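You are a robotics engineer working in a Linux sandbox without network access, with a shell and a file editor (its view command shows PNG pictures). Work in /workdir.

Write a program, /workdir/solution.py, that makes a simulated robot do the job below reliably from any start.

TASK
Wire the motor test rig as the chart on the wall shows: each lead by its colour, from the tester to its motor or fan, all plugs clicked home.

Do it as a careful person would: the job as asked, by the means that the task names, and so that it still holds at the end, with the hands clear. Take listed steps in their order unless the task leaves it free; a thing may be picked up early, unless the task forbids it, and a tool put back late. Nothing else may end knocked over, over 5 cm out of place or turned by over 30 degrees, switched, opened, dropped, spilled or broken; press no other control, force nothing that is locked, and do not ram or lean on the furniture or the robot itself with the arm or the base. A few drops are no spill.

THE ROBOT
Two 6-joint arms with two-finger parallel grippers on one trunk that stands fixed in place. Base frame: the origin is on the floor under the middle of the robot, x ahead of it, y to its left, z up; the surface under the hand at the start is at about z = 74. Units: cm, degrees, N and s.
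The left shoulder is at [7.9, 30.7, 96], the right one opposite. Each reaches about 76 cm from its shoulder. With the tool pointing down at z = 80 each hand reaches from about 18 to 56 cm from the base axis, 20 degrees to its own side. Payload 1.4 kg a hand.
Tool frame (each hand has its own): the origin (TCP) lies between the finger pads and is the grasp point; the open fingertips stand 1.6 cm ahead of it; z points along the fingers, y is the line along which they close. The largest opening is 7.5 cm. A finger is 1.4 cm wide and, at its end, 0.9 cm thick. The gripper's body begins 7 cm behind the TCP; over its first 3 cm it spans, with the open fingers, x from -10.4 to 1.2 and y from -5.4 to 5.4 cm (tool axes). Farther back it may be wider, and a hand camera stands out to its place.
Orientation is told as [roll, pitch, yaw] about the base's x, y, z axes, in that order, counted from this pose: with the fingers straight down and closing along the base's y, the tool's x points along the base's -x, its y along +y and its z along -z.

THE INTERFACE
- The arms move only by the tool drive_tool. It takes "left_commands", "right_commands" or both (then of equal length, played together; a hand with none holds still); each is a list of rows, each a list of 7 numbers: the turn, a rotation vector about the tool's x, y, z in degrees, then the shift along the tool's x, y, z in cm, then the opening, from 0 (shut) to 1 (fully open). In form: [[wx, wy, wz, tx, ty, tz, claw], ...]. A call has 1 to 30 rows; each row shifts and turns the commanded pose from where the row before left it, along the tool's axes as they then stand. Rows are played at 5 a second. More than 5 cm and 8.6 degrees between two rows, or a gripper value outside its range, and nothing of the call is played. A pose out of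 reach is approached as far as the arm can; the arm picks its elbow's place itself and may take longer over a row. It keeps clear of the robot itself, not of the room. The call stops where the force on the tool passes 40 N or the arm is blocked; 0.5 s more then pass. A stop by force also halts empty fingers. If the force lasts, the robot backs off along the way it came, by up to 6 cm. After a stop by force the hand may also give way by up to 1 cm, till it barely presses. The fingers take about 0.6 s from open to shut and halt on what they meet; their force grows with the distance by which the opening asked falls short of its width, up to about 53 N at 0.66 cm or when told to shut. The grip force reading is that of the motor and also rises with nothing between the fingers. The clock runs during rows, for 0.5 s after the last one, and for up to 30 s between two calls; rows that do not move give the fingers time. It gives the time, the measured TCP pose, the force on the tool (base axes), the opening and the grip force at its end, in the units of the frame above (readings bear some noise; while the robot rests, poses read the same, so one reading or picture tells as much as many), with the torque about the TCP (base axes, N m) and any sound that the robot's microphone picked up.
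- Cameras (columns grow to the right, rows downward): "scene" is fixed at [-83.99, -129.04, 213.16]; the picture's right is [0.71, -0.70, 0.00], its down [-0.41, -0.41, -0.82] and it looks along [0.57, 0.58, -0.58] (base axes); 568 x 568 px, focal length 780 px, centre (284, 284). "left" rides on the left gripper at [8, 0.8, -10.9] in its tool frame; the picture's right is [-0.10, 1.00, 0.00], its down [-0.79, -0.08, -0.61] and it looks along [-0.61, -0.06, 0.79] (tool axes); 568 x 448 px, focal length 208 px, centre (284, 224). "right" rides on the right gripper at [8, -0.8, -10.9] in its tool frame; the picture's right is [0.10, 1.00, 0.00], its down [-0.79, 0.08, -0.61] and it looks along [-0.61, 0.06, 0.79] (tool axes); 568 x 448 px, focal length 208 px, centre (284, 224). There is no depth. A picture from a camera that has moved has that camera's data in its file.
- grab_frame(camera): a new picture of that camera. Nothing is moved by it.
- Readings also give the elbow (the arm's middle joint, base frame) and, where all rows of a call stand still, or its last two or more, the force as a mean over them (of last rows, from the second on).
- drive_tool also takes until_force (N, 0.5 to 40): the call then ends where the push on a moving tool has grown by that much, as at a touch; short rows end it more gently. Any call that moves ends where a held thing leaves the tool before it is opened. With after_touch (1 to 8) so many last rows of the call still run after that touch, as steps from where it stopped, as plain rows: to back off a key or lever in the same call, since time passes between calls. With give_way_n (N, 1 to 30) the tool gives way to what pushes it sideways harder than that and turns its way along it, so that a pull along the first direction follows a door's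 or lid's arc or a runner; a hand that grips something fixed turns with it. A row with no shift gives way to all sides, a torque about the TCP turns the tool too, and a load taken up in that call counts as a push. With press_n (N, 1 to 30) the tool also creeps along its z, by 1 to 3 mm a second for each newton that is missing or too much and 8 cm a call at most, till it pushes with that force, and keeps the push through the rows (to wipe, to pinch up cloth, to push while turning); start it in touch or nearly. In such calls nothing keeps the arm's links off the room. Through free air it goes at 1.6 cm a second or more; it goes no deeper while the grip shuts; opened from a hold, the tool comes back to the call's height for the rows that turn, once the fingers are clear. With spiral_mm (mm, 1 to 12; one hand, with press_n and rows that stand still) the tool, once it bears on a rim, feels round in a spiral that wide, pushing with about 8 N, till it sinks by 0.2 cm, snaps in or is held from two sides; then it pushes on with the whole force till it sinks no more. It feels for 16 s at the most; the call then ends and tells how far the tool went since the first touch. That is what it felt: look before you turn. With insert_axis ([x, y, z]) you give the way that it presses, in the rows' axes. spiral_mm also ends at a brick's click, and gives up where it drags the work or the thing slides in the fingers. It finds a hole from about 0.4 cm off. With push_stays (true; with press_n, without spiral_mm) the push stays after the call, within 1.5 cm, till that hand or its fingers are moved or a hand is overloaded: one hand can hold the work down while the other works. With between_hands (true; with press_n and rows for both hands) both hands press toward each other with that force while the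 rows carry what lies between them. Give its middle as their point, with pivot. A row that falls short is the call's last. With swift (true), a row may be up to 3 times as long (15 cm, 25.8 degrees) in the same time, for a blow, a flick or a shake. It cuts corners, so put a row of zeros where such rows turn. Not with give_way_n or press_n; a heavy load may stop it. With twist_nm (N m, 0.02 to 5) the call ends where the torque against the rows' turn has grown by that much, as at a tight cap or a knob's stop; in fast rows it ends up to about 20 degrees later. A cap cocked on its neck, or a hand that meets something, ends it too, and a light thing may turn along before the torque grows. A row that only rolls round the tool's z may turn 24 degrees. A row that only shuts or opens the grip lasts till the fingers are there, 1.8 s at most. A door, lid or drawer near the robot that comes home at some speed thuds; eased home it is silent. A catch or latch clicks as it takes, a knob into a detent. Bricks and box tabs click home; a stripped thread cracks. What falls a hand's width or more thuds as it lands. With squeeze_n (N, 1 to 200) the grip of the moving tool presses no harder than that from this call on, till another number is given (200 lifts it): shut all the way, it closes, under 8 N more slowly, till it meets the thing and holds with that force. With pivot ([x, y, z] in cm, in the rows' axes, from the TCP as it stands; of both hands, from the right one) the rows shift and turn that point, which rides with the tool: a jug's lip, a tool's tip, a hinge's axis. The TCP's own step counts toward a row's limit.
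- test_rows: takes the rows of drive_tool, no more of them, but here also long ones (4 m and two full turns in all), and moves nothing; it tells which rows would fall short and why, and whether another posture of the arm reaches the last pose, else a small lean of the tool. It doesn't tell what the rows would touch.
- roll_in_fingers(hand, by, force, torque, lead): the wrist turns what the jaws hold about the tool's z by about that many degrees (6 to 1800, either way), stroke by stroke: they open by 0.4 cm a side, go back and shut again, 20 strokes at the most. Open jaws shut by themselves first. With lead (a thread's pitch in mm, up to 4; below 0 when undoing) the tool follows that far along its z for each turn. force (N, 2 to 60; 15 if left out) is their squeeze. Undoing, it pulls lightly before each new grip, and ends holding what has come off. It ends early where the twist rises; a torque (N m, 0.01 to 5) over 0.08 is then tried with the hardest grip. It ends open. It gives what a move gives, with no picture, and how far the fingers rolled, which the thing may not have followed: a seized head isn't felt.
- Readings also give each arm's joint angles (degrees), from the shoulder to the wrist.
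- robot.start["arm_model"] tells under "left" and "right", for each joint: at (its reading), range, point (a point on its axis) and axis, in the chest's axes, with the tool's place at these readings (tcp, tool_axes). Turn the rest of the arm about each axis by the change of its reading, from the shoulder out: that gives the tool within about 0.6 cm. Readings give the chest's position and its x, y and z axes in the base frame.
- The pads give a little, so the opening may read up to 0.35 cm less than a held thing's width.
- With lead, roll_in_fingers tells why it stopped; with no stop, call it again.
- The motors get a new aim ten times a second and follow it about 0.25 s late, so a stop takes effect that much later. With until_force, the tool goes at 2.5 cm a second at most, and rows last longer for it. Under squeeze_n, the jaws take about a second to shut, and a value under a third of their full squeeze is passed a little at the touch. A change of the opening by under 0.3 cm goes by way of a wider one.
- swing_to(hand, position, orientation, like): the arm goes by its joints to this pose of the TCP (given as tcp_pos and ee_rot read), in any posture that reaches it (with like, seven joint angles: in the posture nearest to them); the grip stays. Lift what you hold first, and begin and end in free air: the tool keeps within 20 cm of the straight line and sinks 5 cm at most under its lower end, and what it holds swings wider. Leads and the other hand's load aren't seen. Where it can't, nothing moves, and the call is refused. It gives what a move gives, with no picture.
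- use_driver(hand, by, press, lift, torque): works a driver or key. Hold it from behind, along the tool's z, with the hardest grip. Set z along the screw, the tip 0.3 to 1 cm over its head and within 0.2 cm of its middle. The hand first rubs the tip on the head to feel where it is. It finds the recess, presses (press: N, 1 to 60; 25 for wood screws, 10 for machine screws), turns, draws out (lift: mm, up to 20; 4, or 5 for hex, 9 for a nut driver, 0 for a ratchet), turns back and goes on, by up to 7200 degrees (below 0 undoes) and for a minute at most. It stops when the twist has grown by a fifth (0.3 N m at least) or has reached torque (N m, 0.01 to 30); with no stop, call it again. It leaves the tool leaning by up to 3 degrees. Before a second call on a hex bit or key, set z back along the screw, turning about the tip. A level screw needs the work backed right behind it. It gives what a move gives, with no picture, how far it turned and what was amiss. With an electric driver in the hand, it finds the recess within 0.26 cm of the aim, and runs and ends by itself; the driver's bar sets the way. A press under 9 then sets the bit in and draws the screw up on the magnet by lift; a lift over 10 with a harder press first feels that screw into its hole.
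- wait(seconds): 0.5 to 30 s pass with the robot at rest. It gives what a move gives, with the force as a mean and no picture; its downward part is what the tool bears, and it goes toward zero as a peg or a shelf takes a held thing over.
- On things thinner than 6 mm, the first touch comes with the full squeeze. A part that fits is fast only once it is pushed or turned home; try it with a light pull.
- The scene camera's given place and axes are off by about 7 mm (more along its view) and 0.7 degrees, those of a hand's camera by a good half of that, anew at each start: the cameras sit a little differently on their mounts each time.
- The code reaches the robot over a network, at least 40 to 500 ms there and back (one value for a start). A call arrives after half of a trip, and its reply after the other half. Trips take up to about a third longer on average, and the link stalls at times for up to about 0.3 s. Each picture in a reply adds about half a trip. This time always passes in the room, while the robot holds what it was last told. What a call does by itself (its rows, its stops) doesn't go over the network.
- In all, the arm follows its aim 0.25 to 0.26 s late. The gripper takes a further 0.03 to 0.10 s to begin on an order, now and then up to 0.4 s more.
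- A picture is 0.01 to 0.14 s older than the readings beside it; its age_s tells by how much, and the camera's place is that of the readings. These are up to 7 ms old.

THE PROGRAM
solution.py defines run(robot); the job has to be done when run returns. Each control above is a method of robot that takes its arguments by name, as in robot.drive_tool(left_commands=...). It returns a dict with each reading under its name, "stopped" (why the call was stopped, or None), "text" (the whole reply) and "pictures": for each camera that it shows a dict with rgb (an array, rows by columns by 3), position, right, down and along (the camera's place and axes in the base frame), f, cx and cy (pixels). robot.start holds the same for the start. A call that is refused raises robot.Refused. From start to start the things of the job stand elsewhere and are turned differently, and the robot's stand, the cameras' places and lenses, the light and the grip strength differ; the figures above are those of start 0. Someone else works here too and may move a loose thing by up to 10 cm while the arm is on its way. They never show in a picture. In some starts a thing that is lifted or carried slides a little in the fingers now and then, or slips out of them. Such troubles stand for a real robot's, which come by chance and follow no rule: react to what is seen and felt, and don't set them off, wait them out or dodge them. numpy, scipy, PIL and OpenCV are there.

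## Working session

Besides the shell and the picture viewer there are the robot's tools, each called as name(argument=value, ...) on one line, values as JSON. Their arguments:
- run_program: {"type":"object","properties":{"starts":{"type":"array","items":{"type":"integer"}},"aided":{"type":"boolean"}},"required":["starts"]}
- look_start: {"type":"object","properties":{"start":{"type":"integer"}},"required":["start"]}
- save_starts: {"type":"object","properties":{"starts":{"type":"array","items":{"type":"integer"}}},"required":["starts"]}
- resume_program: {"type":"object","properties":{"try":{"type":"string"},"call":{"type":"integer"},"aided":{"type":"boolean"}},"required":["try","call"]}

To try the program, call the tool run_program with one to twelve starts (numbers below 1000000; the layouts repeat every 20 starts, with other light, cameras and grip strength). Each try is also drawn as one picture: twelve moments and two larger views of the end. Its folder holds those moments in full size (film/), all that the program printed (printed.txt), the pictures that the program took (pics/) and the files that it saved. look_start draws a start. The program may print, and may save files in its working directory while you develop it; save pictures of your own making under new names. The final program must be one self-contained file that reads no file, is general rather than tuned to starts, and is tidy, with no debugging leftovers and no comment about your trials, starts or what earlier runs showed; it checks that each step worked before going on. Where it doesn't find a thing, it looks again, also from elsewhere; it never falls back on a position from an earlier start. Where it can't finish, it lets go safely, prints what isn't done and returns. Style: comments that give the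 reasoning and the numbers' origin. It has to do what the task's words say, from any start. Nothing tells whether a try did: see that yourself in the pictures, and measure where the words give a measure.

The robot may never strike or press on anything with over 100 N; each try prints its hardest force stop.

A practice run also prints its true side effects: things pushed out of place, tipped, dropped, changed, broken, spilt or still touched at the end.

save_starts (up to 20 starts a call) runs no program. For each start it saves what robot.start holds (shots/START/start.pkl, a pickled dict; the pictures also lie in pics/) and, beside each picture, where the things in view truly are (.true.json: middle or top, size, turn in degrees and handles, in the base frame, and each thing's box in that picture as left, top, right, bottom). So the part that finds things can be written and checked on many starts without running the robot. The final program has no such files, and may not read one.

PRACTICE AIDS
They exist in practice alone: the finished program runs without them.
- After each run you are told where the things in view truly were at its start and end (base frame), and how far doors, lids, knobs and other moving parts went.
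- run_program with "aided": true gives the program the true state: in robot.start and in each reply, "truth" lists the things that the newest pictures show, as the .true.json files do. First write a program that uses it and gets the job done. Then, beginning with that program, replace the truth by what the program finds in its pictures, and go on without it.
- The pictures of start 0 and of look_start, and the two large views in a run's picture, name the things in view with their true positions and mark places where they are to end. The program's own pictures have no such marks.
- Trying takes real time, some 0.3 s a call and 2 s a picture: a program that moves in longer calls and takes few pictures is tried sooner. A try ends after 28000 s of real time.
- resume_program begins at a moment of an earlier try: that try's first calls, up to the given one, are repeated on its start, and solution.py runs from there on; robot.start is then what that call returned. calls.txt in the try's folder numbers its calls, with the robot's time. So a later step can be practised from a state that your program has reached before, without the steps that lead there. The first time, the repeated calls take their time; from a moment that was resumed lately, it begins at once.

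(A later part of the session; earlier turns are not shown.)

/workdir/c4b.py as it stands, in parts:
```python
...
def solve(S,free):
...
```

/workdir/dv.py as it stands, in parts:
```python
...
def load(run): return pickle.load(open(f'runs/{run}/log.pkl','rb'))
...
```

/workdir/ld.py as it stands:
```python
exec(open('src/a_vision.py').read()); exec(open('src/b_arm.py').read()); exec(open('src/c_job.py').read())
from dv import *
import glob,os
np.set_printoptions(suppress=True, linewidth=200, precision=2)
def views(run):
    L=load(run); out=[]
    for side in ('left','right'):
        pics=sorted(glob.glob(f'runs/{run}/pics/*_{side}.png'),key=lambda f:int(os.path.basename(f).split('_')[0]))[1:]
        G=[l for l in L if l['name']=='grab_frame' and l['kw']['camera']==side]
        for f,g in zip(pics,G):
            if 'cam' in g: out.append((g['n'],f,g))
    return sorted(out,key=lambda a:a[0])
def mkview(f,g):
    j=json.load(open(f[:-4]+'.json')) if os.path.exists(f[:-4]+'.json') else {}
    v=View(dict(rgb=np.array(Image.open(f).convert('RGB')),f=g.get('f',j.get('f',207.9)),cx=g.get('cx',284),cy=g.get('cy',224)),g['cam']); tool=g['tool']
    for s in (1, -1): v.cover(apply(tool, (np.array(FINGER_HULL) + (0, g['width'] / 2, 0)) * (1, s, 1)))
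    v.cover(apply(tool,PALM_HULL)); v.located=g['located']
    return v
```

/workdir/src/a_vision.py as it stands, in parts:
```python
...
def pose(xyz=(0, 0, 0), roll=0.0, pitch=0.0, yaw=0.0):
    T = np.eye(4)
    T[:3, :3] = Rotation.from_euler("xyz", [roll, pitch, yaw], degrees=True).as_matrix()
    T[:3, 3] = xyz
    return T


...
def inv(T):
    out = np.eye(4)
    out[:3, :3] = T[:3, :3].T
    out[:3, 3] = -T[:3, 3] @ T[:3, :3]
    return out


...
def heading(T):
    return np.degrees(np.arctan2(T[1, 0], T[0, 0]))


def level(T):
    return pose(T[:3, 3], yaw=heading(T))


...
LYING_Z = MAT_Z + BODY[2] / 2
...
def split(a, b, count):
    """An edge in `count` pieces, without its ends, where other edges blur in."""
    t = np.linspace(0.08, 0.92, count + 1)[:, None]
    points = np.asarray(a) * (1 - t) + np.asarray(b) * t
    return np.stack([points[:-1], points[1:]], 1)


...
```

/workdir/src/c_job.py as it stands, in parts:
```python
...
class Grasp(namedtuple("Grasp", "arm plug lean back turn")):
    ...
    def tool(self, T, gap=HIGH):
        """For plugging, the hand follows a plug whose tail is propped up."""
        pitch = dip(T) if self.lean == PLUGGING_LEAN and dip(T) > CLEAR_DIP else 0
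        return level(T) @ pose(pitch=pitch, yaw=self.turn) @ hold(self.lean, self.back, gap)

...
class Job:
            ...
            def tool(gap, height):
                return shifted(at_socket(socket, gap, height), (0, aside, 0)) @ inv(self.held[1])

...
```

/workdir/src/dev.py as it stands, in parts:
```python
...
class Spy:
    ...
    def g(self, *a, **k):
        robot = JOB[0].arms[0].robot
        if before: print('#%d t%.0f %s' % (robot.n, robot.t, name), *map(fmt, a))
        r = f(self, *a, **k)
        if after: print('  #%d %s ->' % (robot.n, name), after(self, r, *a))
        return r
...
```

```bash
cd /workdir && cat > ins.py <<'EOF'
import re,sys,numpy as np
RX={0:(50.9,-8.77),1:(50.9,1.23),4:(50.9,1.23),18:(50.9,1.23),5:(45.9,1.23),10:(45.9,1.23),6:(45.9,-3.77),13:(40.9,-8.77)}
num=r'(-?\d+\.?\d*(?:e-?\d+)?)'
for s in RX:
    L=open(f'runs/{sys.argv[1]}_start{s}/printed.txt').read().split('\n')
    cur=None
    for l in L:
        if ' plug_in ' in l: cur=dict(head=re.sub(r' +',' ',l),n=l.split()[0],ch=[],done=False,blocked=False,fol=[]); 
        if cur is None or cur['done']: continue
        if 'follow' in l and 'rel' in l: cur['fol'].append(l)
        if 'pick ->' in l: cur['pick']=[float(x) for x in re.findall(num,l.split('held')[1])]
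        if 'check_hold' in l and 'TRUE' in l: cur['ch'].append([float(x) for x in re.findall(num,l.split('held')[1])])
        if 'blocked' in l: cur['blocked']=True
        if 'press ->' in l:
            c=np.array(cur['ch'][-1]); cur['done']=True
            h=cur['head']; sock=h.split('> ')[-1]; side=h.split('<')[1].split()[0][0]; col=h.split('<')[1].split()[1]
            rel=[float(x) for x in re.findall(num,cur['fol'][-1].split('rel')[1].split('TRUE')[0])]
            print(s,cur['n'],side,col[:3],sock.replace("'","")[1:-1].ljust(11),'OK ' if 'True' in l else 'B  ' if cur['blocked'] else 'no ','nf',len(cur['fol']),'rel %.2f %.2f'%(rel[0],rel[2]),'held %.2f %.2f'%(c[0],c[2]),'err %.2f %.2f %.2f'%(c[12]+.05-RX[s][0]-c[6],c[13]-RX[s][1]-c[7],c[14]-78.05-c[8]),'tilt',c[-1],'w',cur['pick'][-1])
EOF
python3 ins.py 015
```

```text
0 #279 r red tester, X   no  nf 4 rel -1.77 1.28 held -0.05 -0.40 err -0.54 -0.00 0.16 tilt 97.0 w 1.48
0 #403 r red tester, X   OK  nf 3 rel -1.64 2.50 held 0.09 -0.08 err -0.11 -0.01 0.00 tilt 88.0 w 1.45
0 #429 r red load, X     OK  nf 4 rel -1.82 1.08 held 0.12 0.18 err 0.20 0.07 -0.05 tilt 92.0 w 1.45
0 #561 r red tester, X   OK  nf 4 rel -1.85 1.43 held 0.03 -0.48 err 0.20 -0.03 -0.09 tilt 90.0 w 1.46
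0 #604 r red load, X     OK  nf 4 rel -1.77 1.38 held -0.02 -0.36 err -0.04 -0.01 0.12 tilt 85.0 w 1.46
0 #664 r whi tester, FAN OK  nf 4 rel -1.74 1.48 held -0.09 -0.46 err 0.58 -0.02 -0.12 tilt 93.0 w 1.45
0 #690 r whi load, FAN   OK  nf 4 rel -1.84 1.10 held 0.04 -0.08 err 0.45 0.17 -0.13 tilt 90.0 w 1.45
0 #720 r yel load, E     no  nf 3 rel -1.34 3.05 held -0.03 -0.20 err 0.52 -0.01 -0.14 tilt 89.0 w 1.43
0 #790 l gre load, Y     OK  nf 4 rel -1.83 0.96 held 0.04 0.08 err -0.20 0.07 -0.01 tilt 90.0 w 1.47
0 #833 l gre tester, Y   no  nf 4 rel -1.77 1.04 held -0.05 0.03 err -0.56 -0.01 0.08 tilt 91.0 w 1.46
0 #911 l gre tester, Y   OK  nf 4 rel -1.48 1.27 held -0.12 0.20 err 0.04 -0.01 -0.19 tilt 90.0 w 1.48
0 #941 r yel load, E     OK  nf 4 rel -1.85 0.92 held 0.05 -0.00 err 0.21 0.05 -0.10 tilt 90.0 w 1.47
0 #965 r yel tester, E   OK  nf 4 rel -1.97 1.01 held 0.18 0.00 err -0.08 -0.07 -0.01 tilt 90.0 w 1.45
0 #992 r blu load, Z     OK  nf 4 rel -1.92 1.15 held 0.13 -0.20 err -0.04 0.01 0.04 tilt 90.0 w 1.43
1 #171 r whi load, FAN   OK  nf 4 rel -1.78 0.96 held -0.02 0.07 err 0.25 0.10 -0.02 tilt 89.0 w 1.44
1 #195 r whi tester, FAN no  nf 4 rel -1.88 1.12 held 0.07 0.15 err 0.99 -0.05 -0.05 tilt 108.0 w 1.49
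1 #418 r yel tester, E   OK  nf 6 rel -1.89 1.07 held 0.08 -0.06 err -0.21 -0.01 -0.06 tilt 89.0 w 1.5
1 #482 r yel load, E     OK  nf 6 rel -2.07 1.15 held 0.28 -0.11 err 0.30 0.08 -0.11 tilt 91.0 w 1.42
1 #687 l red load, X     OK  nf 6 rel -1.97 0.97 held 0.19 -0.16 err 0.02 0.06 0.18 tilt 97.0 w 1.46
1 #718 l red tester, X   OK  nf 4 rel -1.80 0.91 held -0.00 0.10 err 0.09 -0.02 -0.08 tilt 90.0 w 1.49
1 #764 r blu load, Z     B   nf 6 rel -2.10 0.91 held 0.30 0.05 err -0.55 0.02 -0.01 tilt 89.0 w 1.44
1 #852 r blu load, Z     B   nf 4 rel -1.76 0.90 held 0.01 -0.08 err -0.32 0.03 0.03 tilt 87.0 w 1.48
1 #938 r blu load, Z     OK  nf 4 rel -1.46 1.26 held -0.12 0.10 err -0.04 -0.01 -0.02 tilt 88.0 w 1.46
1 #975 r blu tester, Z   OK  nf 4 rel -1.67 1.02 held -0.14 0.04 err -0.04 -0.07 -0.09 tilt 87.0 w 1.48
1 #1005 l gre tester, Y   OK  nf 5 rel -1.88 0.97 held 0.08 0.05 err 0.17 0.04 -0.10 tilt 90.0 w 1.42
1 #1031 l gre load, Y     B   nf 4 rel -1.93 0.89 held 0.12 0.15 err -0.62 0.04 -0.02 tilt 90.0 w 1.46
1 #1111 l gre load, Y     OK  nf 4 rel -1.55 1.39 held -0.03 -0.06 err -0.36 0.07 0.07 tilt 94.0 w 1.46
4 #146 l gre tester, Y   OK  nf 4 rel -1.67 1.12 held -0.13 0.02 err 0.21 0.00 -0.08 tilt 90.0 w 1.47
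4 #170 l gre load, Y     OK  nf 6 rel -1.60 0.93 held -0.20 0.21 err 0.32 0.02 -0.14 tilt 91.0 w 1.45
4 #203 r red tester, X   OK  nf 4 rel -1.78 0.95 held -0.00 0.10 err -0.07 0.01 -0.04 tilt 89.0 w 1.47
4 #229 l red load, X     no  nf 4 rel -1.76 1.24 held -0.03 -0.17 err 0.21 0.11 -0.07 tilt 91.0 w 1.48
4 #274 r yel load, E     OK  nf 3 rel -1.63 2.68 held -0.03 0.13 err 0.43 -0.01 -0.07 tilt 90.0 w 1.45
4 #298 r yel tester, E   OK  nf 4 rel -1.70 0.97 held -0.08 0.05 err -0.02 -0.10 -0.05 tilt 90.0 w 1.49
4 #342 r whi tester, FAN OK  nf 4 rel -1.83 1.11 held 0.05 -0.02 err 0.10 -0.03 -0.11 tilt 90.0 w 1.45
4 #583 r blu load, Z     OK  nf 4 rel -1.82 1.02 held 0.03 -0.00 err 0.06 0.04 -0.04 tilt 90.0 w 1.46
4 #607 r blu tester, Z   OK  nf 4 rel -1.65 1.03 held -0.14 -0.04 err 0.32 -0.05 -0.08 tilt 88.0 w 1.45
4 #705 r yel load, E     OK  nf 4 rel -1.95 0.89 held 0.18 0.15 err 0.07 0.06 -0.06 tilt 90.0 w 1.45
4 #757 r yel tester, E   OK  nf 4 rel -1.84 1.34 held 0.03 -0.27 err 0.22 -0.01 -0.09 tilt 90.0 w 1.46
18 #156 r whi tester, FAN OK  nf 4 rel -1.90 1.03 held 0.11 0.01 err 0.57 -0.05 -0.08 tilt 90.0 w 1.43
18 #180 r whi load, FAN   OK  nf 6 rel -1.86 0.92 held 0.05 0.08 err 0.58 0.10 -0.13 tilt 91.0 w 1.47
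18 #216 r blu load, Z     OK  nf 4 rel -1.84 1.23 held 0.04 -0.19 err 0.02 0.07 -0.04 tilt 90.0 w 1.47
18 #241 r blu tester, Z   OK  nf 4 rel -1.79 1.01 held 0.01 0.01 err 0.09 0.01 -0.01 tilt 90.0 w 1.47
18 #270 l yel tester, E   OK  nf 1 rel -1.37 6.94 held -0.05 0.09 err 0.58 0.05 -0.09 tilt 90.0 w 1.47
18 #295 r yel load, E     OK  nf 2 rel -1.96 7.58 held 0.14 -0.22 err 0.43 0.06 0.08 tilt 90.0 w 1.46
18 #323 l red tester, X   OK  nf 3 rel -1.79 2.56 held 0.01 0.01 err -0.06 0.04 0.01 tilt 90.0 w 1.44
18 #350 l red load, X     B   nf 2 rel -2.36 7.12 held 0.02 0.17 err -0.61 0.03 0.02 tilt 90.0 w 1.44
18 #430 l red load, X     B   nf 2 rel -2.38 7.21 held -0.10 0.03 err -0.56 0.11 0.03 tilt 90.0 w 1.46
18 #527 l red load, X     B   nf 2 rel -2.34 7.44 held -0.07 -0.01 err -0.58 0.11 0.05 tilt 90.0 w 1.46
18 #614 l red load, X     B   nf 2 rel -1.95 6.97 held -0.08 0.10 err -0.42 0.06 0.08 tilt 90.0 w 1.45
18 #711 l red load, X     B   nf 2 rel -2.46 7.59 held 0.03 0.01 err -0.69 0.03 0.02 tilt 89.0 w 1.44
18 #802 l red load, X     OK  nf 2 rel -2.06 7.11 held -0.04 0.01 err -0.39 0.07 -0.02 tilt 90.0 w 1.45
18 #835 l gre load, Y     OK  nf 4 rel -1.74 1.12 held -0.04 -0.00 err -0.07 0.04 -0.03 tilt 90.0 w 1.47
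18 #861 l gre tester, Y   no  nf 3 rel -1.74 1.00 held -0.08 0.12 err -0.49 0.00 -0.07 tilt 87.0 w 1.49
5 #237 r whi load, FAN   no  nf 5 rel -1.79 1.03 held -0.02 -0.01 err 0.98 0.06 -0.14 tilt 89.0 w 1.42
5 #302 r whi tester, FAN OK  nf 4 rel -1.85 0.97 held 0.05 0.06 err 0.14 -0.03 -0.03 tilt 89.0 w 1.48
5 #326 r whi load, FAN   OK  nf 3 rel -1.89 1.06 held 0.10 -0.07 err 0.41 0.12 -0.11 tilt 90.0 w 1.45
5 #356 r yel tester, E   OK  nf 5 rel -1.83 0.98 held 0.03 0.02 err 0.40 0.01 -0.12 tilt 90.0 w 1.49
5 #384 r yel load, E     OK  nf 4 rel -1.69 1.06 held -0.16 -0.10 err 0.10 0.02 -0.01 tilt 92.0 w 1.46
5 #415 r red tester, X   OK  nf 4 rel -1.69 1.04 held -0.11 -0.01 err -0.13 -0.10 0.01 tilt 88.0 w 1.44
5 #441 l red load, X     OK  nf 5 rel -1.66 0.91 held -0.15 0.09 err -0.25 0.06 0.04 tilt 94.0 w 1.45
5 #474 l gre load, Y     B   nf 6 rel -1.80 1.30 held -0.01 -0.26 err -0.04 0.09 -0.02 tilt 90.0 w 1.48
5 #520 l gre tester, Y   no  nf 4 rel -1.74 1.08 held -0.06 0.03 err -0.51 0.04 0.11 tilt 91.0 w 1.49
5 #752 r blu load, Z     OK  nf 4 rel -1.94 1.17 held 0.15 -0.02 err -0.38 -0.05 0.07 tilt 90.0 w 1.46
5 #779 r blu tester, Z   OK  nf 5 rel -1.81 1.00 held 0.02 -0.08 err -0.09 -0.05 0.06 tilt 95.0 w 1.45
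5 #817 l gre tester, Y   no  nf 3 rel -1.51 1.38 held -0.04 0.17 err -0.15 0.04 -0.21 tilt 93.0 w 1.46
5 #908 r gre load, Y     OK  nf 6 rel -1.66 1.31 held -0.15 -0.21 err -0.14 -0.04 -0.11 tilt 89.0 w 1.46
10 #305 r red tester, X   no  nf 4 rel -1.65 0.98 held -0.17 0.10 err -0.66 -0.10 0.03 tilt 87.0 w 1.43
10 #463 l red tester, X   OK  nf 4 rel -1.65 0.92 held -0.14 0.18 err -0.13 -0.07 -0.06 tilt 90.0 w 1.44
10 #489 l red load, X     OK  nf 4 rel -1.71 0.88 held -0.09 0.08 err 0.08 0.02 -0.02 tilt 89.0 w 1.44
10 #952 l gre load, Y     OK  nf 4 rel -1.70 0.88 held -0.10 0.13 err 0.25 0.08 -0.06 tilt 89.0 w 1.49
10 #976 l gre tester, Y   OK  nf 4 rel -1.80 1.05 held -0.01 0.15 err -0.27 0.01 -0.09 tilt 90.0 w 1.44
10 #1127 r yel load, E     OK  nf 4 rel -1.94 1.09 held 0.14 -0.05 err 0.25 0.02 -0.09 tilt 89.0 w 1.47
10 #1151 r yel tester, E   OK  nf 4 rel -1.93 0.98 held 0.12 -0.01 err -0.29 -0.03 0.01 tilt 89.0 w 1.48
10 #1177 r blu load, Z     OK  nf 5 rel -1.69 0.99 held -0.12 0.00 err -0.12 -0.06 -0.09 tilt 90.0 w 1.44
10 #1205 r blu tester, Z   OK  nf 4 rel -1.72 1.03 held -0.07 0.04 err 0.03 -0.01 -0.11 tilt 90.0 w 1.48
6 #169 l whi tester, FAN OK  nf 6 rel -1.92 1.00 held 0.13 -0.05 err 0.21 0.06 0.04 tilt 93.0 w 1.43
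6 #199 r whi load, FAN   OK  nf 6 rel -1.78 1.04 held -0.02 -0.04 err 0.21 0.02 -0.02 tilt 93.0 w 1.48
6 #239 l yel tester, E   OK  nf 4 rel -1.71 1.14 held -0.09 -0.05 err 0.40 0.08 -0.13 tilt 90.0 w 1.44
6 #264 r yel load, E     OK  nf 4 rel -1.75 1.04 held -0.05 0.13 err -0.09 0.10 -0.11 tilt 91.0 w 1.46
6 #298 r blu load, Z     B   nf 4 rel -1.69 1.02 held -0.13 -0.06 err -0.15 -0.01 -0.01 tilt 90.0 w 1.46
6 #381 r blu load, Z     OK  nf 4 rel -1.58 1.67 held 0.06 -0.32 err 0.32 0.01 -0.13 tilt 89.0 w 1.45
6 #405 r blu tester, Z   OK  nf 4 rel -1.74 1.01 held -0.07 0.00 err 0.12 -0.04 0.00 tilt 90.0 w 1.45
6 #433 l red load, X     OK  nf 6 rel -1.85 0.92 held 0.05 0.04 err -0.17 0.13 0.00 tilt 90.0 w 1.44
6 #463 l red tester, X   OK  nf 5 rel -1.72 0.95 held -0.09 0.32 err 0.05 -0.04 -0.30 tilt 90.0 w 1.45
6 #489 l gre load, Y     OK  nf 6 rel -1.90 1.06 held 0.09 -0.01 err -0.04 0.08 0.01 tilt 90.0 w 1.48
6 #519 r gre tester, Y   OK  nf 2 rel -1.80 1.08 held -0.02 0.03 err -0.46 -0.03 0.09 tilt 92.0 w 1.43
13 #2001 l gre load, Y     OK  nf 4 rel -1.88 1.08 held 0.08 -0.02 err -0.03 0.02 -0.08 tilt 89.0 w 1.48
13 #2056 r blu load, Z     B   nf 4 rel -1.79 0.89 held -0.03 0.13 err -0.35 0.01 -0.03 tilt 90.0 w 1.44
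```

```bash
cd /workdir && sed -n '/^def find_mount/,/^def fit_plug/p' src/a_vision.py; cat dv.py | head -30
```

```text
def find_mount(view, mirror):
    """The camera's true pose in the tool frame from the open fingers' outline, or None.
    Here view.cam is the given pose in the tool frame."""
    given = view.cam
    lines = [np.array(line) * [1, mirror, 1] for line in FINGER_OUTLINE]
    pieces = np.vstack([split(a, b, max(2, int(np.linalg.norm(view.pixels(a) - view.pixels(b)) / 7)))
                        for line in lines for a, b in zip(line, line[1:])])
    middles = pieces.mean(1)
    along = np.diff(view.pixels(pieces), axis=1)[:, 0]
    normal = along[:, ::-1] * [1, -1] / np.linalg.norm(along, axis=1, keepdims=True)
    smooth = cv2.GaussianBlur(view.even.mean(2), (0, 0), 1.2)
    slopes = np.dstack([cv2.Sobel(smooth, -1, 1, 0), cv2.Sobel(smooth, -1, 0, 1)]) / 8
    # The mount is off by some 4 mm: try shifts up to three times that.
    shifts = np.array(list(itertools.product(np.arange(-1.2, 1.21, 0.08), repeat=3)))
    found = view.sample(slopes, view.pixels(middles - shifts[:, None]), cv2.INTER_LINEAR)
    best = shifts[np.minimum(abs((found * normal).sum(2)), 6).mean(1).argmax()]
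    x = np.r_[best @ given[:3, :3], 0, 0, 0]
    for reach in (3, 2, 1.5):
        uv, normal, clear = find_edges(view, view.pixels(pieces, given @ from_step(x)), reach)
        x, _, trust = robust_fit(lambda s: ((view.pixels(middles, given @ from_step(s)) - uv) * normal).sum(1),
                                 x, np.diag([0.35] * 3 + [0.3] * 3) ** 2, clear / 0.5 ** 2, 0.8)
    return given @ from_step(x) if (clear * trust).mean() > 0.35 else None


PRINT_PITCH = 0.06  # cm per pixel of the drawn labels, about what the camera resolves close up


def rectangle(width, height):
    return np.array([(-1, -1), (1, -1), (1, 1), (-1, 1)]) * (width / 2, height / 2)


def outlines(socket, part):
    """What is printed at a socket, about the middle of that part: its "label", its "mouth"
    (a light frame on the dark tester, a dark slot on the light plates) or "both"."""
    if part == "mouth":
        return [rectangle(1.23, 0.72)] + ([rectangle(1.35, 0.84)] if socket[0] == "tester" else [])
    if part == "label":
        strokes = [np.array(stroke, float) for stroke in GLYPHS[socket[1]]]
        middle = (np.vstack(strokes).min(0) + np.vstack(strokes).max(0)) / 2
        return [(stroke - middle) / 100 * SOCKETS[socket][1] for stroke in strokes]
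    return ([o + (0, LABEL_Z - PART_Z["both"]) for o in outlines(socket, "label")]
            + [o - (0, PART_Z["both"]) for o in outlines(socket, "mouth")])


PART_Z = {"mouth": 0.0, "label": LABEL_Z, "both": 1.3}


@lru_cache(maxsize=None)
def drawing(socket, part, blur):
    shapes = outlines(socket, part)
    half = np.abs(np.vstack(shapes)).max(0) + 0.33
    if part == "both":
        half[0] = max(half[0], 1.6)
    w, h = (2 * np.round(half / PRINT_PITCH / 2).astype(int) * 2 + 1).tolist()
    fine = np.zeros((6 * h, 6 * w), np.uint8)
    cv2.fillPoly(fine, [np.round((s * (1, -1) / PRINT_PITCH * 6 + (3 * w - 0.5, 3 * h - 0.5)) * 16).astype(np.int32)
                        for s in shapes], 255, shift=4)
    ink = cv2.resize(fine.astype(np.float32) / 255, (w, h), interpolation=cv2.INTER_AREA)
    return cv2.GaussianBlur(ink, (0, 0), blur / PRINT_PITCH) * (1 if socket[0] == "tester" else -1)


def print_at(view, socket, part, softness):
    """A part's middle, the size of a pixel there and its drawing, blurred to match."""
    middle = np.array([0, SOCKETS[socket][0], PART_Z[part]])
    if view.depth(middle) < 4 or not view.inside(view.pixels(middle)):
        return None
    size = view.front_pixel_size(middle)
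    return middle, size, drawing(socket, part, round(float(np.clip(softness * size, 0.03, 0.3)), 2))


def rough_marks(view, reach):
    """Each label's best match within `reach` cm of where it is expected, as
    (pixel, true place, weight), without those that disagree with most others."""
    found = []
    for socket in SOCKETS:
        seen = print_at(view, socket, "both", 0.9)
        if seen is None:
            continue
        middle, _, model = seen
        model, pitch = model[::2, ::2], 2 * PRINT_PITCH
        n = int(reach / pitch)
        patch, _ = view.front_patch(middle, np.add(model.shape, 2 * n), pitch)
        _, match, _, (j, i) = cv2.minMaxLoc(cv2.matchTemplate(patch, model, cv2.TM_CCOEFF_NORMED))
        if match > 0.6:
            found.append((middle, np.array([0, n - j, n - i]) * pitch))
    # A wrong camera pose shifts the labels by an amount that changes evenly along the rig.
    agreed = []
    for (m0, d0), (m1, d1) in itertools.combinations(found, 2):
        slope = (d1 - d0) / (m1[1] - m0[1])
        fits = [(m, d) for m, d in found if np.linalg.norm(d0 + slope * (m[1] - m0[1]) - d) < 0.4 + 0.15 * reach]
        if np.linalg.norm(slope) < 0.1 + 0.03 * reach and len(fits) > len(agreed):
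            agreed = fits
    return [(view.pixels(m + d), m, np.eye(2) / 0.15) for m, d in agreed]


def exact_marks(view, filled):
    """The same to a fraction of a pixel, for each label and empty socket: the patch is
    explained by the drawing, its slopes (the shift), its blur and an uneven light."""
    marks = []
    for socket, part in itertools.product(SOCKETS, ("label", "mouth")):
        seen = None if part == "mouth" and socket in filled else print_at(view, socket, part, 0.65)
        if seen is None:
            continue
        middle, size, model = seen
        patch, ok = view.front_patch(middle, model.shape, PRINT_PITCH)
        if ok.mean() < 0.3 or model[ok].std() < 0.5 * model.std():
            continue
        down, right = np.gradient(model, PRINT_PITCH)
        rows, columns = np.indices(model.shape) * PRINT_PITCH
        A = np.stack([model, right, down, cv2.Laplacian(model, -1), 1 + 0 * model, rows, columns], -1)[ok]
        w = np.ones(len(A))
        for _ in range(3):
            normal = A.T @ (A * w[:, None]) + 1e-6 * np.eye(7)
            x = np.linalg.solve(normal, A.T @ (patch[ok] * w))
            rest = patch[ok] - A @ x
            w = 1 / (1 + (rest / (3.7 * np.median(abs(rest)) + 0.03 * abs(x[0]) + 1e-3)) ** 2)
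        if x[0] <= 0 or (A[:, :3] @ x[:3]).std() < 1.3 * rest.std():
            continue  # covered by a cable, or drowned in a reflection
        # Some six camera pixels share their noise; a twelfth of a pixel remains at best.
        spread = (np.linalg.inv(normal)[1:3, 1:3] * 6 * (rest.std() / x[0] * size / PRINT_PITCH) ** 2
                  + np.eye(2) * (size / 12) ** 2)
        marks.append((view.pixels(middle + [0, *x[1:3] / x[0]]), middle,
                      np.linalg.cholesky(np.linalg.inv(spread)).T))
    return marks


def locate(view, spread, reach, filled=(), start=(0,) * 6):
    """Corrects view.cam by the rig's labels. `spread` is the covariance of its error.
    Gives the correction, its covariance and the number of marks that agree, or None."""
    expected, x = view.cam, np.array(start, float)
    stages = [lambda r=r: rough_marks(view, r) for r in ([reach, 1.0] if reach > 1 else [reach])]
    for stage in stages + [lambda: exact_marks(view, filled)] * 3:
        view.cam = expected @ from_step(x)
        marks = stage()
        if len(marks) < 2:
            continue
        uv, places, weights = map(np.array, zip(*marks))

        def misses(step):
            off = view.on_plane(uv, 0, 0.0, expected @ from_step(step)) - places
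            return np.einsum("nij,nj->ni", weights, off[:, 1:]).ravel()

        x, left, trust = robust_fit(misses, x, spread, np.ones(2 * len(marks)), 2.5, group=2)
    agreeing = int((trust > 0.4).sum()) if len(marks) >= 2 else 0
    view.located = agreeing >= 3 and agreeing >= 0.6 * len(marks)
    view.cam = expected @ from_step(x) if view.located else expected
    return (x, left, agreeing) if view.located else None


# --------------------------------------------------------------------------
# Plugs
# --------------------------------------------------------------------------


def plug_edges(view, T):
    """The pieces of a plug's edges that show from this camera, in the plug's frame."""
    eye, seen = apply(inv(T), view.eye), []
    for part in PLUG_PARTS:
        facing = part.faces[:, :3] @ eye + part.faces[:, 3] > 0
        pieces = [np.zeros((0, 2, 3))]
        for a, b, i, j in part.edges:
            if facing[i] != facing[j] or (facing[i] and part.creased):
                length = np.linalg.norm(np.diff(view.pixels(apply(T, part.corners[[a, b]])), axis=0))
                # A crease shows at the middle of the rounding, inside the sharp corner.
                inward = 0.025 * (part.faces[i, :3] + part.faces[j, :3]) * (facing[i] == facing[j])
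                if length > 1.5:
                    pieces.append(split(*(part.corners[[a, b]] - inward), int(np.clip(round(length / 4), 1, 12))))
        pieces = np.vstack(pieces)
        for other in PLUG_PARTS + (CABLE_START,):
            if other is not part:
                pieces = pieces[~(other.hides(pieces[:, 0], eye) | other.hides(pieces[:, 1], eye))]
        seen.append(pieces)
    return np.vstack(seen)


def fit_plug(view, T, spread, start=(0,) * 6):
import pickle,numpy as np,cv2,json
from PIL import Image
from scipy.spatial.transform import Rotation as Rot
def load(run): return pickle.load(open(f'runs/{run}/log.pkl','rb'))
def camR(p): return np.array([p['right'],p['down'],p['along']],float).T
def proj(p,X):
    c=(np.asarray(X,float)-p['position'])@camR(p)
    return np.stack([p['cx']+p['f']*c[...,0]/c[...,2],p['cy']+p['f']*c[...,1]/c[...,2]],-1)
def save(im,n='a'): Image.fromarray(np.clip(im,0,255).astype(np.uint8)).save(f'view/{n}.png')
def up(im,k): return cv2.resize(np.ascontiguousarray(im),None,fx=k,fy=k,interpolation=cv2.INTER_CUBIC)
def tile(ims,cols):
    h=max(i.shape[0] for i in ims); w=max(i.shape[1] for i in ims)
    ims=[np.pad(i,((0,h-i.shape[0]),(0,w-i.shape[1]),(0,0))) for i in ims]
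    while len(ims)%cols: ims.append(np.zeros_like(ims[0]))
    return np.vstack([np.hstack(ims[i:i+cols]) for i in range(0,len(ims),cols)])
```

```bash
cd /workdir && cat > pk.py <<'EOF'
# dataset of picks
import re,sys,pickle
exec(open('ld.py').read())
RX={0:(50.9,-8.77),1:(50.9,1.23),4:(50.9,1.23),18:(50.9,1.23),5:(45.9,1.23),10:(45.9,1.23),6:(45.9,-3.77),13:(40.9,-8.77)}
num=r'(-?\d+\.?\d*(?:e-?\d+)?)'
F=lambda s:[float(x) for x in re.findall(num,s)]
out=[]
for s in RX:
    run=f'015_start{s}'
    V={n:(f,g) for n,f,g in views(run)}
    L=open(f'runs/{run}/printed.txt').read().split('\n')
    cur=None
    for l in L:
        if ' plug_in ' in l: cur=dict(run=run,s=s,head=l,n=int(l.split()[0][1:]),ch=[],done=False,fol={},colour=l.split('<')[1].split()[1],side=l.split('<')[1].split()[0],survey=F(l.split('<')[1])[:6])
        if cur is None or cur['done']: continue
        if ' follow ' in l:
            n=int(l.split()[0][1:]); cur['fol'][n]=V[n]
            if 'TRUE' in l and 'true' not in cur: t=F(l.split('TRUE')[1]); cur['true']=np.array(t[:3])-(*RX[s],78.05); cur['tyaw']=t[3]; cur['tilt']=t[4] if len(t)>4 else 90
        if 'pick ->' in l: cur['pick']=F(l.split('held')[1])
        if 'check_hold' in l and 'TRUE' in l: cur['ch'].append((int(l.split()[0][1:]),F(l.split('held')[1])))
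        if 'press ->' in l:
            cur['done']=True
            c=np.array([c for n,c in cur['ch']]); cur['err']=np.mean(c[:,12]+.05-RX[s][0]-c[:,6]); cur['errs']=c[:,12]+.05-RX[s][0]-c[:,6]; cur['depth']=np.mean(c[:,0])+cur['err']; cur['ok']='True' in l
            cur['chv']=[V[n] for n,c in cur['ch']]
            cur['pre']=[V[n] for n in V if cur['n']-14<n<=cur['n']][-2:]
            if 'true' in cur: out.append(cur)
pickle.dump(out,open('picks.pkl','wb'))
rows=[]
for c in out:
    sv=pose(c['survey'][:3],*c['survey'][3:]); ax=level(sv)[:3,0]
    tr=c['true']+.05*ax
    fs=[g for n,(f,g) in c['fol'].items() if g.get('found') is not None]
    e=[(g['found'][:3,3]-tr)@ax for g in fs]
    last=list(c['fol'].values())[-1][1]
    tool_err=(last['tool'][:3,3]-tr)@ax+1.8+c['depth']
    print(c['s'],c['n'],c['colour'][:3],'hd %4.0f'%heading(sv),'depth %5.2f err %5.2f'%(c['depth'],c['err']),np.round(c['errs'],2),'survey %5.2f'%((sv[:3,3]-tr)@ax),'fol',np.round(e,2),'tool %5.2f'%tool_err,'z',np.round([g['found'][2,3]-tr[2] for g in fs],2)) if len(sys.argv)>1 else 0
    rows.append((c['err'],(sv[:3,3]-tr)@ax,e[0],e[-1],tool_err,(sv[:3,3]-tr)@ax-tool_err,e[0]-tool_err,e[-1]-tool_err))
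rows=np.array(rows); print(len(rows)); print('err survey first last tool s-t f-t l-t'); print(np.median(rows,0)); print(rows.std(0)); print(1.48*np.median(abs(rows-np.median(rows,0)),0))
EOF
python3 pk.py v | awk 'NR%2==0 || NR>88' | cut -c1-170
```

```text
0 403 red hd   30 depth -0.04 err -0.14 [-0.14 -0.16 -0.11] survey  0.32 fol [0.32 0.21] tool  0.08 z [-0.22 -0.14]
0 561 red hd  -48 depth  0.28 err  0.23 [0.25 0.24 0.2 ] survey -0.00 fol [-0.3  -0.29 -0.28] tool -0.05 z [0.09 0.05 0.05]
0 664 whi hd  -48 depth  0.48 err  0.56 [0.59 0.52 0.58] survey -0.16 fol [-0.37 -0.41 -0.45] tool  0.09 z [0.21 0.09 0.02]
0 720 yel hd  -23 depth  0.51 err  0.54 [0.55 0.54 0.52] survey -0.19 fol [-0.33 -0.33] tool  0.21 z [0.14 0.06]
0 833 gre hd   45 depth -0.64 err -0.59 [-0.57 -0.64 -0.56] survey  0.11 fol [0.52 0.54 0.48] tool -0.13 z [-0.35 -0.12 -0.1 ]
0 941 yel hd   -6 depth  0.25 err  0.20 [0.18 0.2  0.21] survey -0.35 fol [-0.46 -0.35 -0.35] tool -0.14 z [0.23 0.05 0.05]
0 992 blu hd  -86 depth  0.10 err -0.01 [ 0.    0.01 -0.04] survey  0.25 fol [0.39 0.24 0.34] tool  0.32 z [-0.06  0.    0.02]
1 195 whi hd   16 depth  1.04 err  0.96 [0.98 0.9  0.99] survey -0.31 fol [-0.84 -1.15 -0.95] tool  0.01 z [0.37 0.22 0.08]
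1 482 yel hd   70 depth  0.58 err  0.31 [0.3  0.32 0.3 ] survey  0.05 fol [-0.14 -0.28 -0.07 -0.17  0.06] tool  0.37 z [0.18 0.14 0.04 0.04 0.04]
1 718 red hd  -55 depth  0.07 err  0.06 [0.1  0.   0.09] survey  0.03 fol [ 0.1  -0.03 -0.03] tool  0.03 z [-0.13 -0.07 -0.06]
1 852 blu hd   -1 depth -0.28 err -0.27 [-0.26 -0.23 -0.32] survey  0.07 fol [0.09 0.23 0.21] tool -0.02 z [-0.08 -0.02  0.06]
1 975 blu hd  -62 depth -0.18 err -0.04 [-0.05 -0.04 -0.04] survey  0.01 fol [-0.2  -0.25 -0.35] tool -0.39 z [-0.15 -0.1  -0.12]
1 1031 gre hd   54 depth -0.55 err -0.67 [-0.72 -0.68 -0.62] survey -0.03 fol [0.56 0.62 0.75] tool  0.06 z [-0.26 -0.    0.07]
4 146 gre hd   10 depth  0.11 err  0.24 [0.24 0.27 0.21] survey  0.29 fol [ 0.04 -0.09 -0.21] tool  0.03 z [-0.05 -0.03 -0.09]
4 203 red hd   19 depth -0.10 err -0.10 [-0.07 -0.15 -0.07] survey -0.16 fol [ 0.03 -0.   -0.06] tool -0.14 z [-0.09 -0.02  0.02]
4 274 yel hd   -6 depth  0.37 err  0.40 [0.37 0.4  0.43] survey -0.14 fol [-0.17 -0.21] tool  0.20 z [0.1  0.03]
4 342 whi hd   36 depth  0.15 err  0.10 [0.09 0.12 0.1 ] survey -0.43 fol [-0.59 -0.39 -0.35] tool -0.22 z [0.16 0.03 0.01]
4 607 blu hd  -46 depth  0.17 err  0.31 [0.32 0.3  0.32] survey  0.04 fol [-0.29 -0.46 -0.6 ] tool -0.27 z [0.1  0.17 0.16]
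4 757 yel hd   -4 depth  0.28 err  0.24 [0.29 0.22 0.22] survey -0.37 fol [-0.64 -0.54 -0.46] tool -0.22 z [0.22 0.1  0.07]
18 180 whi hd   11 depth  0.64 err  0.59 [0.61 0.57 0.58] survey -0.29 fol [-0.56 -0.69 -0.44 -0.32 -0.33] tool  0.25 z [0.28 0.16 0.06 0.04 0.05]
18 241 blu hd  -56 depth  0.08 err  0.08 [0.05 0.1  0.09] survey  0.05 fol [-0.12 -0.18 -0.24] tool -0.15 z [0.08 0.09 0.12]
18 295 yel hd   50 depth  0.59 err  0.45 [0.51 0.4  0.43] survey -0.14 fol [-0.19] tool  0.26 z [0.12]
18 350 red hd   43 depth -0.52 err -0.54 [-0.47 -0.54 -0.61] survey -0.01 fol [0.51] tool -0.05 z [-0.28]
18 527 red hd   37 depth -0.59 err -0.52 [-0.43 -0.56 -0.58] survey -0.04 fol [0.53] tool -0.02 z [-0.24]
18 711 red hd   35 depth -0.58 err -0.61 [-0.53 -0.61 -0.69] survey -0.14 fol [0.54] tool  0.02 z [-0.26]
18 835 gre hd   15 depth -0.11 err -0.06 [-0.07 -0.05 -0.07] survey  0.15 fol [0.42 0.33 0.32] tool  0.27 z [-0.15  0.02 -0.06]
5 237 whi hd  -12 depth  0.99 err  1.00 [1.   1.02 0.98] survey -0.48 fol [-0.99 -1.28 -1.12 -1.13] tool -0.14 z [0.38 0.25 0.11 0.07]
5 326 whi hd  -43 depth  0.54 err  0.45 [0.52 0.41 0.41] survey -0.24 fol [-0.71 -0.51 -0.4 ] tool  0.05 z [ 0.32  0.08 -0.01]
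5 384 yel hd   37 depth -0.00 err  0.16 [0.19 0.18 0.1 ] survey -0.13 fol [0.03 0.18 0.09] tool  0.21 z [-0.02  0.05  0.04]
5 441 red hd  -78 depth -0.33 err -0.19 [-0.13 -0.18 -0.25] survey -0.04 fol [0.36 0.42 0.21 0.22] tool  0.03 z [-0.27 -0.12 -0.08 -0.11]
5 520 gre hd   50 depth -0.58 err -0.52 [-0.47 -0.57 -0.51] survey -0.05 fol [0.59 0.69 0.63] tool  0.12 z [-0.16 -0.07 -0.11]
5 779 blu hd  -53 depth -0.09 err -0.11 [-0.09 -0.15 -0.09] survey  0.03 fol [0.05 0.06 0.17 0.18] tool  0.08 z [-0.    0.    0.01  0.02]
5 908 gre hd  101 depth -0.28 err -0.14 [-0.16 -0.11 -0.14] survey  0.10 fol [0.57 0.62 0.58 0.58 0.56] tool  0.40 z [-0.24  0.02 -0.06 -0.11 -0.16]
10 463 red hd    6 depth -0.28 err -0.14 [-0.1  -0.2  -0.13] survey  0.25 fol [0.34 0.23 0.09] tool -0.04 z [-0.23 -0.05 -0.  ]
10 952 gre hd  -19 depth  0.18 err  0.28 [0.32 0.26 0.25] survey -0.01 fol [ 0.02 -0.07 -0.12] tool  0.16 z [0.03 0.06 0.11]
10 1127 yel hd   -4 depth  0.40 err  0.26 [0.28 0.26 0.25] survey -0.12 fol [-0.34 -0.26 -0.08] tool  0.17 z [0.16 0.05 0.01]
10 1177 blu hd   -2 depth -0.25 err -0.13 [-0.14 -0.13 -0.12] survey -0.23 fol [0.01 0.06 0.1  0.1 ] tool -0.04 z [-0.12 -0.07 -0.03 -0.03]
6 169 whi hd  -18 depth  0.31 err  0.19 [0.15 0.2  0.21] survey -0.12 fol [-0.39 -0.58 -0.37 -0.18 -0.14] tool  0.05 z [0.19 0.14 0.07 0.04 0.04]
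6 239 yel hd  -22 depth  0.34 err  0.42 [0.46 0.4  0.4 ] survey  0.08 fol [ 0.27 -0.22 -0.24] tool  0.18 z [-0.18  0.05  0.02]
6 298 blu hd   -6 depth -0.34 err -0.21 [-0.23 -0.25 -0.15] survey -0.31 fol [0.08 0.2  0.1 ] tool -0.13 z [-0.14 -0.06 -0.04]
6 405 blu hd  -51 depth  0.03 err  0.09 [0.07 0.08 0.12] survey -0.05 fol [ 0.06 -0.06 -0.07] tool  0.01 z [-0.05 -0.04 -0.09]
6 463 red hd   -5 depth -0.00 err  0.08 [0.12 0.07 0.05] survey -0.26 fol [-0.12  0.34  0.16  0.08] tool  0.16 z [ 0.19 -0.05 -0.   -0.01]
6 519 gre hd   78 depth -0.47 err -0.45 [-0.45 -0.44 -0.46] survey -0.02 fol [0.69 0.76] tool  0.30 z [0.55 0.59]
13 2056 blu hd    5 depth -0.38 err -0.35 [-0.31 -0.4  -0.35] survey  0.03 fol [0.03 0.08 0.16] tool -0.21 z [-0.13 -0.06 -0.  ]
88
err survey first last tool s-t f-t l-t
[-0.01 -0.05  0.02  0.02  0.05 -0.12  0.03 -0.04]
[0.35 0.18 0.39 0.36 0.18 0.22 0.37 0.36]
[0.35 0.15 0.48 0.36 0.14 0.26 0.43 0.32]
```

```bash
cd /workdir && cat > pk2.py <<'EOF'
exec(open('ld.py').read())
D=pickle.load(open('picks.pkl','rb'))
rows=[]
def tri(rays,zs,sv=None,ss=.25):
    A=np.zeros((3,3)); b=np.zeros(3)
    for eye,p in rays:
        d=(p-eye)/np.linalg.norm(p-eye); M=(np.eye(3)-np.outer(d,d))/0.08**2; A+=M; b+=M@p
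    A[2,2]+=1/zs**2; b[2]+=LYING_Z/zs**2
    if sv is not None:
        A[0,0]+=1/ss**2; A[1,1]+=1/ss**2; b[:2]+=sv[:2]/ss**2
    A+=np.eye(3)*1e-3; b+=1e-3*rays[0][1]
    return np.linalg.solve(A,b)
for c in D:
    sv=pose(c['survey'][:3],*c['survey'][3:]); ax=level(sv)[:3,0]
    tr=c['true']+.05*ax
    fs=[g for n,(f,g) in c['fol'].items() if g.get('found') is not None]
    if abs(c['true'][2]-LYING_Z)>.12 or len(fs)<2: continue
    last=list(c['fol'].values())[-1][1]
    rays=[(g['cam'][:3,3],g['found'][:3,3]) for g in fs]
    def err(p,tool=last['tool']): return (p-tool[:3,3])@ax-1.8-c['depth']
    t2=last['cam']@inv(last['mount'])
    rows.append([err(sv[:3,3]),err(fs[-1]['found'][:3,3]),err(tri(rays[:1],.01)),err(tri(rays[-1:],.01)),err(tri([rays[0],rays[-1]],9)),err(tri(rays,9)),err(tri(rays,.1)),err(tri(rays,.1,sv[:3,3])),err(tri(rays,9,sv[:3,3])),err(tri(rays,.1),t2),err(tr),(tri(rays[:1],.01)-tr)@ax,(tri(rays,9)-tr)@ax,(tri(rays,9)-tr)[2],c['s'],c['side']=='left'])
    el=[np.degrees(np.arcsin((e-p)[2]/np.linalg.norm(e-p))) for e,p in rays]
rows=np.array(rows); print(len(rows),el); print('survey last hover+mat low+mat tri2 triall tri+mat tri+mat+sv tri+sv camtool truth | abs: hovermat tri triz')
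print(np.median(rows,0)); print(rows.std(0)); print(1.48*np.median(abs(rows-np.median(rows,0)),0)); print(rows.min(0)); print(rows.max(0))
for s in np.unique(rows[:,-2]):
    for l in (0,1):
        r=rows[(rows[:,-2]==s)&(rows[:,-1]==l)]
        if len(r): print(int(s),l,len(r),r[:,[2,5,6,7,10]].mean(0),r[:,[2,5,6,7,10]].std(0))
EOF
python3 pk2.py
```

```text
71 [np.float64(28.201827409757865), np.float64(13.496656714795057), np.float64(6.847231872113183)]
survey last hover+mat low+mat tri2 triall tri+mat tri+mat+sv tri+sv camtool truth | abs: hovermat tri triz
[-0.15 -0.07 -0.08 -0.03 -0.1  -0.1  -0.08 -0.1  -0.13 -0.08 -0.03 -0.05 -0.07  0.01  5.    0.  ]
[0.22 0.34 0.23 0.88 0.15 0.15 0.18 0.16 0.16 0.18 0.18 0.28 0.19 0.1  5.19 0.48]
[0.21 0.28 0.12 0.38 0.13 0.12 0.13 0.15 0.16 0.13 0.19 0.14 0.14 0.04 5.92 0.  ]
[-0.54 -1.   -0.31 -1.17 -0.36 -0.38 -0.3  -0.38 -0.4  -0.3  -0.4  -0.54 -0.55 -0.12  0.    0.  ]
[ 0.54  0.69  1.56  6.03  0.38  0.32  1.08  0.34  0.36  1.08  0.48  1.86  0.55  0.62 18.    1.  ]
0 0 8 [-0.05 -0.08 -0.06 -0.12 -0.07] [0.12 0.13 0.13 0.13 0.16]
0 1 2 [0.03 0.1  0.08 0.22 0.14] [0.06 0.07 0.06 0.1  0.01]
1 0 6 [-0.09 -0.09 -0.09 -0.1   0.06] [0.09 0.1  0.1  0.18 0.29]
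1 1 4 [-0.06 -0.1  -0.08 -0.04 -0.05] [0.1  0.04 0.06 0.05 0.01]
4 0 8 [-0.07 -0.15 -0.1  -0.09  0.1 ] [0.13 0.11 0.13 0.15 0.16]
4 1 3 [-0.07  0.04 -0.02 -0.01 -0.11] [0.03 0.09 0.02 0.12 0.15]
5 0 9 [-0.14 -0.19 -0.15 -0.18 -0.08] [0.09 0.12 0.08 0.09 0.16]
5 1 3 [-0.06  0.08  0.01 -0.01 -0.05] [0.17 0.17 0.17 0.06 0.05]
6 0 5 [ 0.21 -0.03  0.13 -0.08 -0.1 ] [0.68 0.2  0.49 0.24 0.16]
6 1 5 [-0.07 -0.07 -0.07 -0.13 -0.11] [0.14 0.12 0.11 0.04 0.06]
10 0 5 [-0.   -0.07 -0.02 -0.03  0.07] [0.18 0.17 0.18 0.19 0.2 ]
10 1 4 [-0.01 -0.15 -0.06 -0.02 -0.03] [0.13 0.08 0.1  0.1  0.13]
13 0 1 [ 0.   -0.07 -0.03  0.09  0.21] [0. 0. 0. 0. 0.]
13 1 1 [0.02 0.   0.01 0.06 0.15] [0. 0. 0. 0. 0.]
18 0 4 [-0.07 -0.18 -0.12 -0.11 -0.02] [0.15 0.1  0.13 0.2  0.16]
18 1 3 [ 0.02 -0.06 -0.   -0.11 -0.16] [0.12 0.11 0.08 0.   0.15]
```

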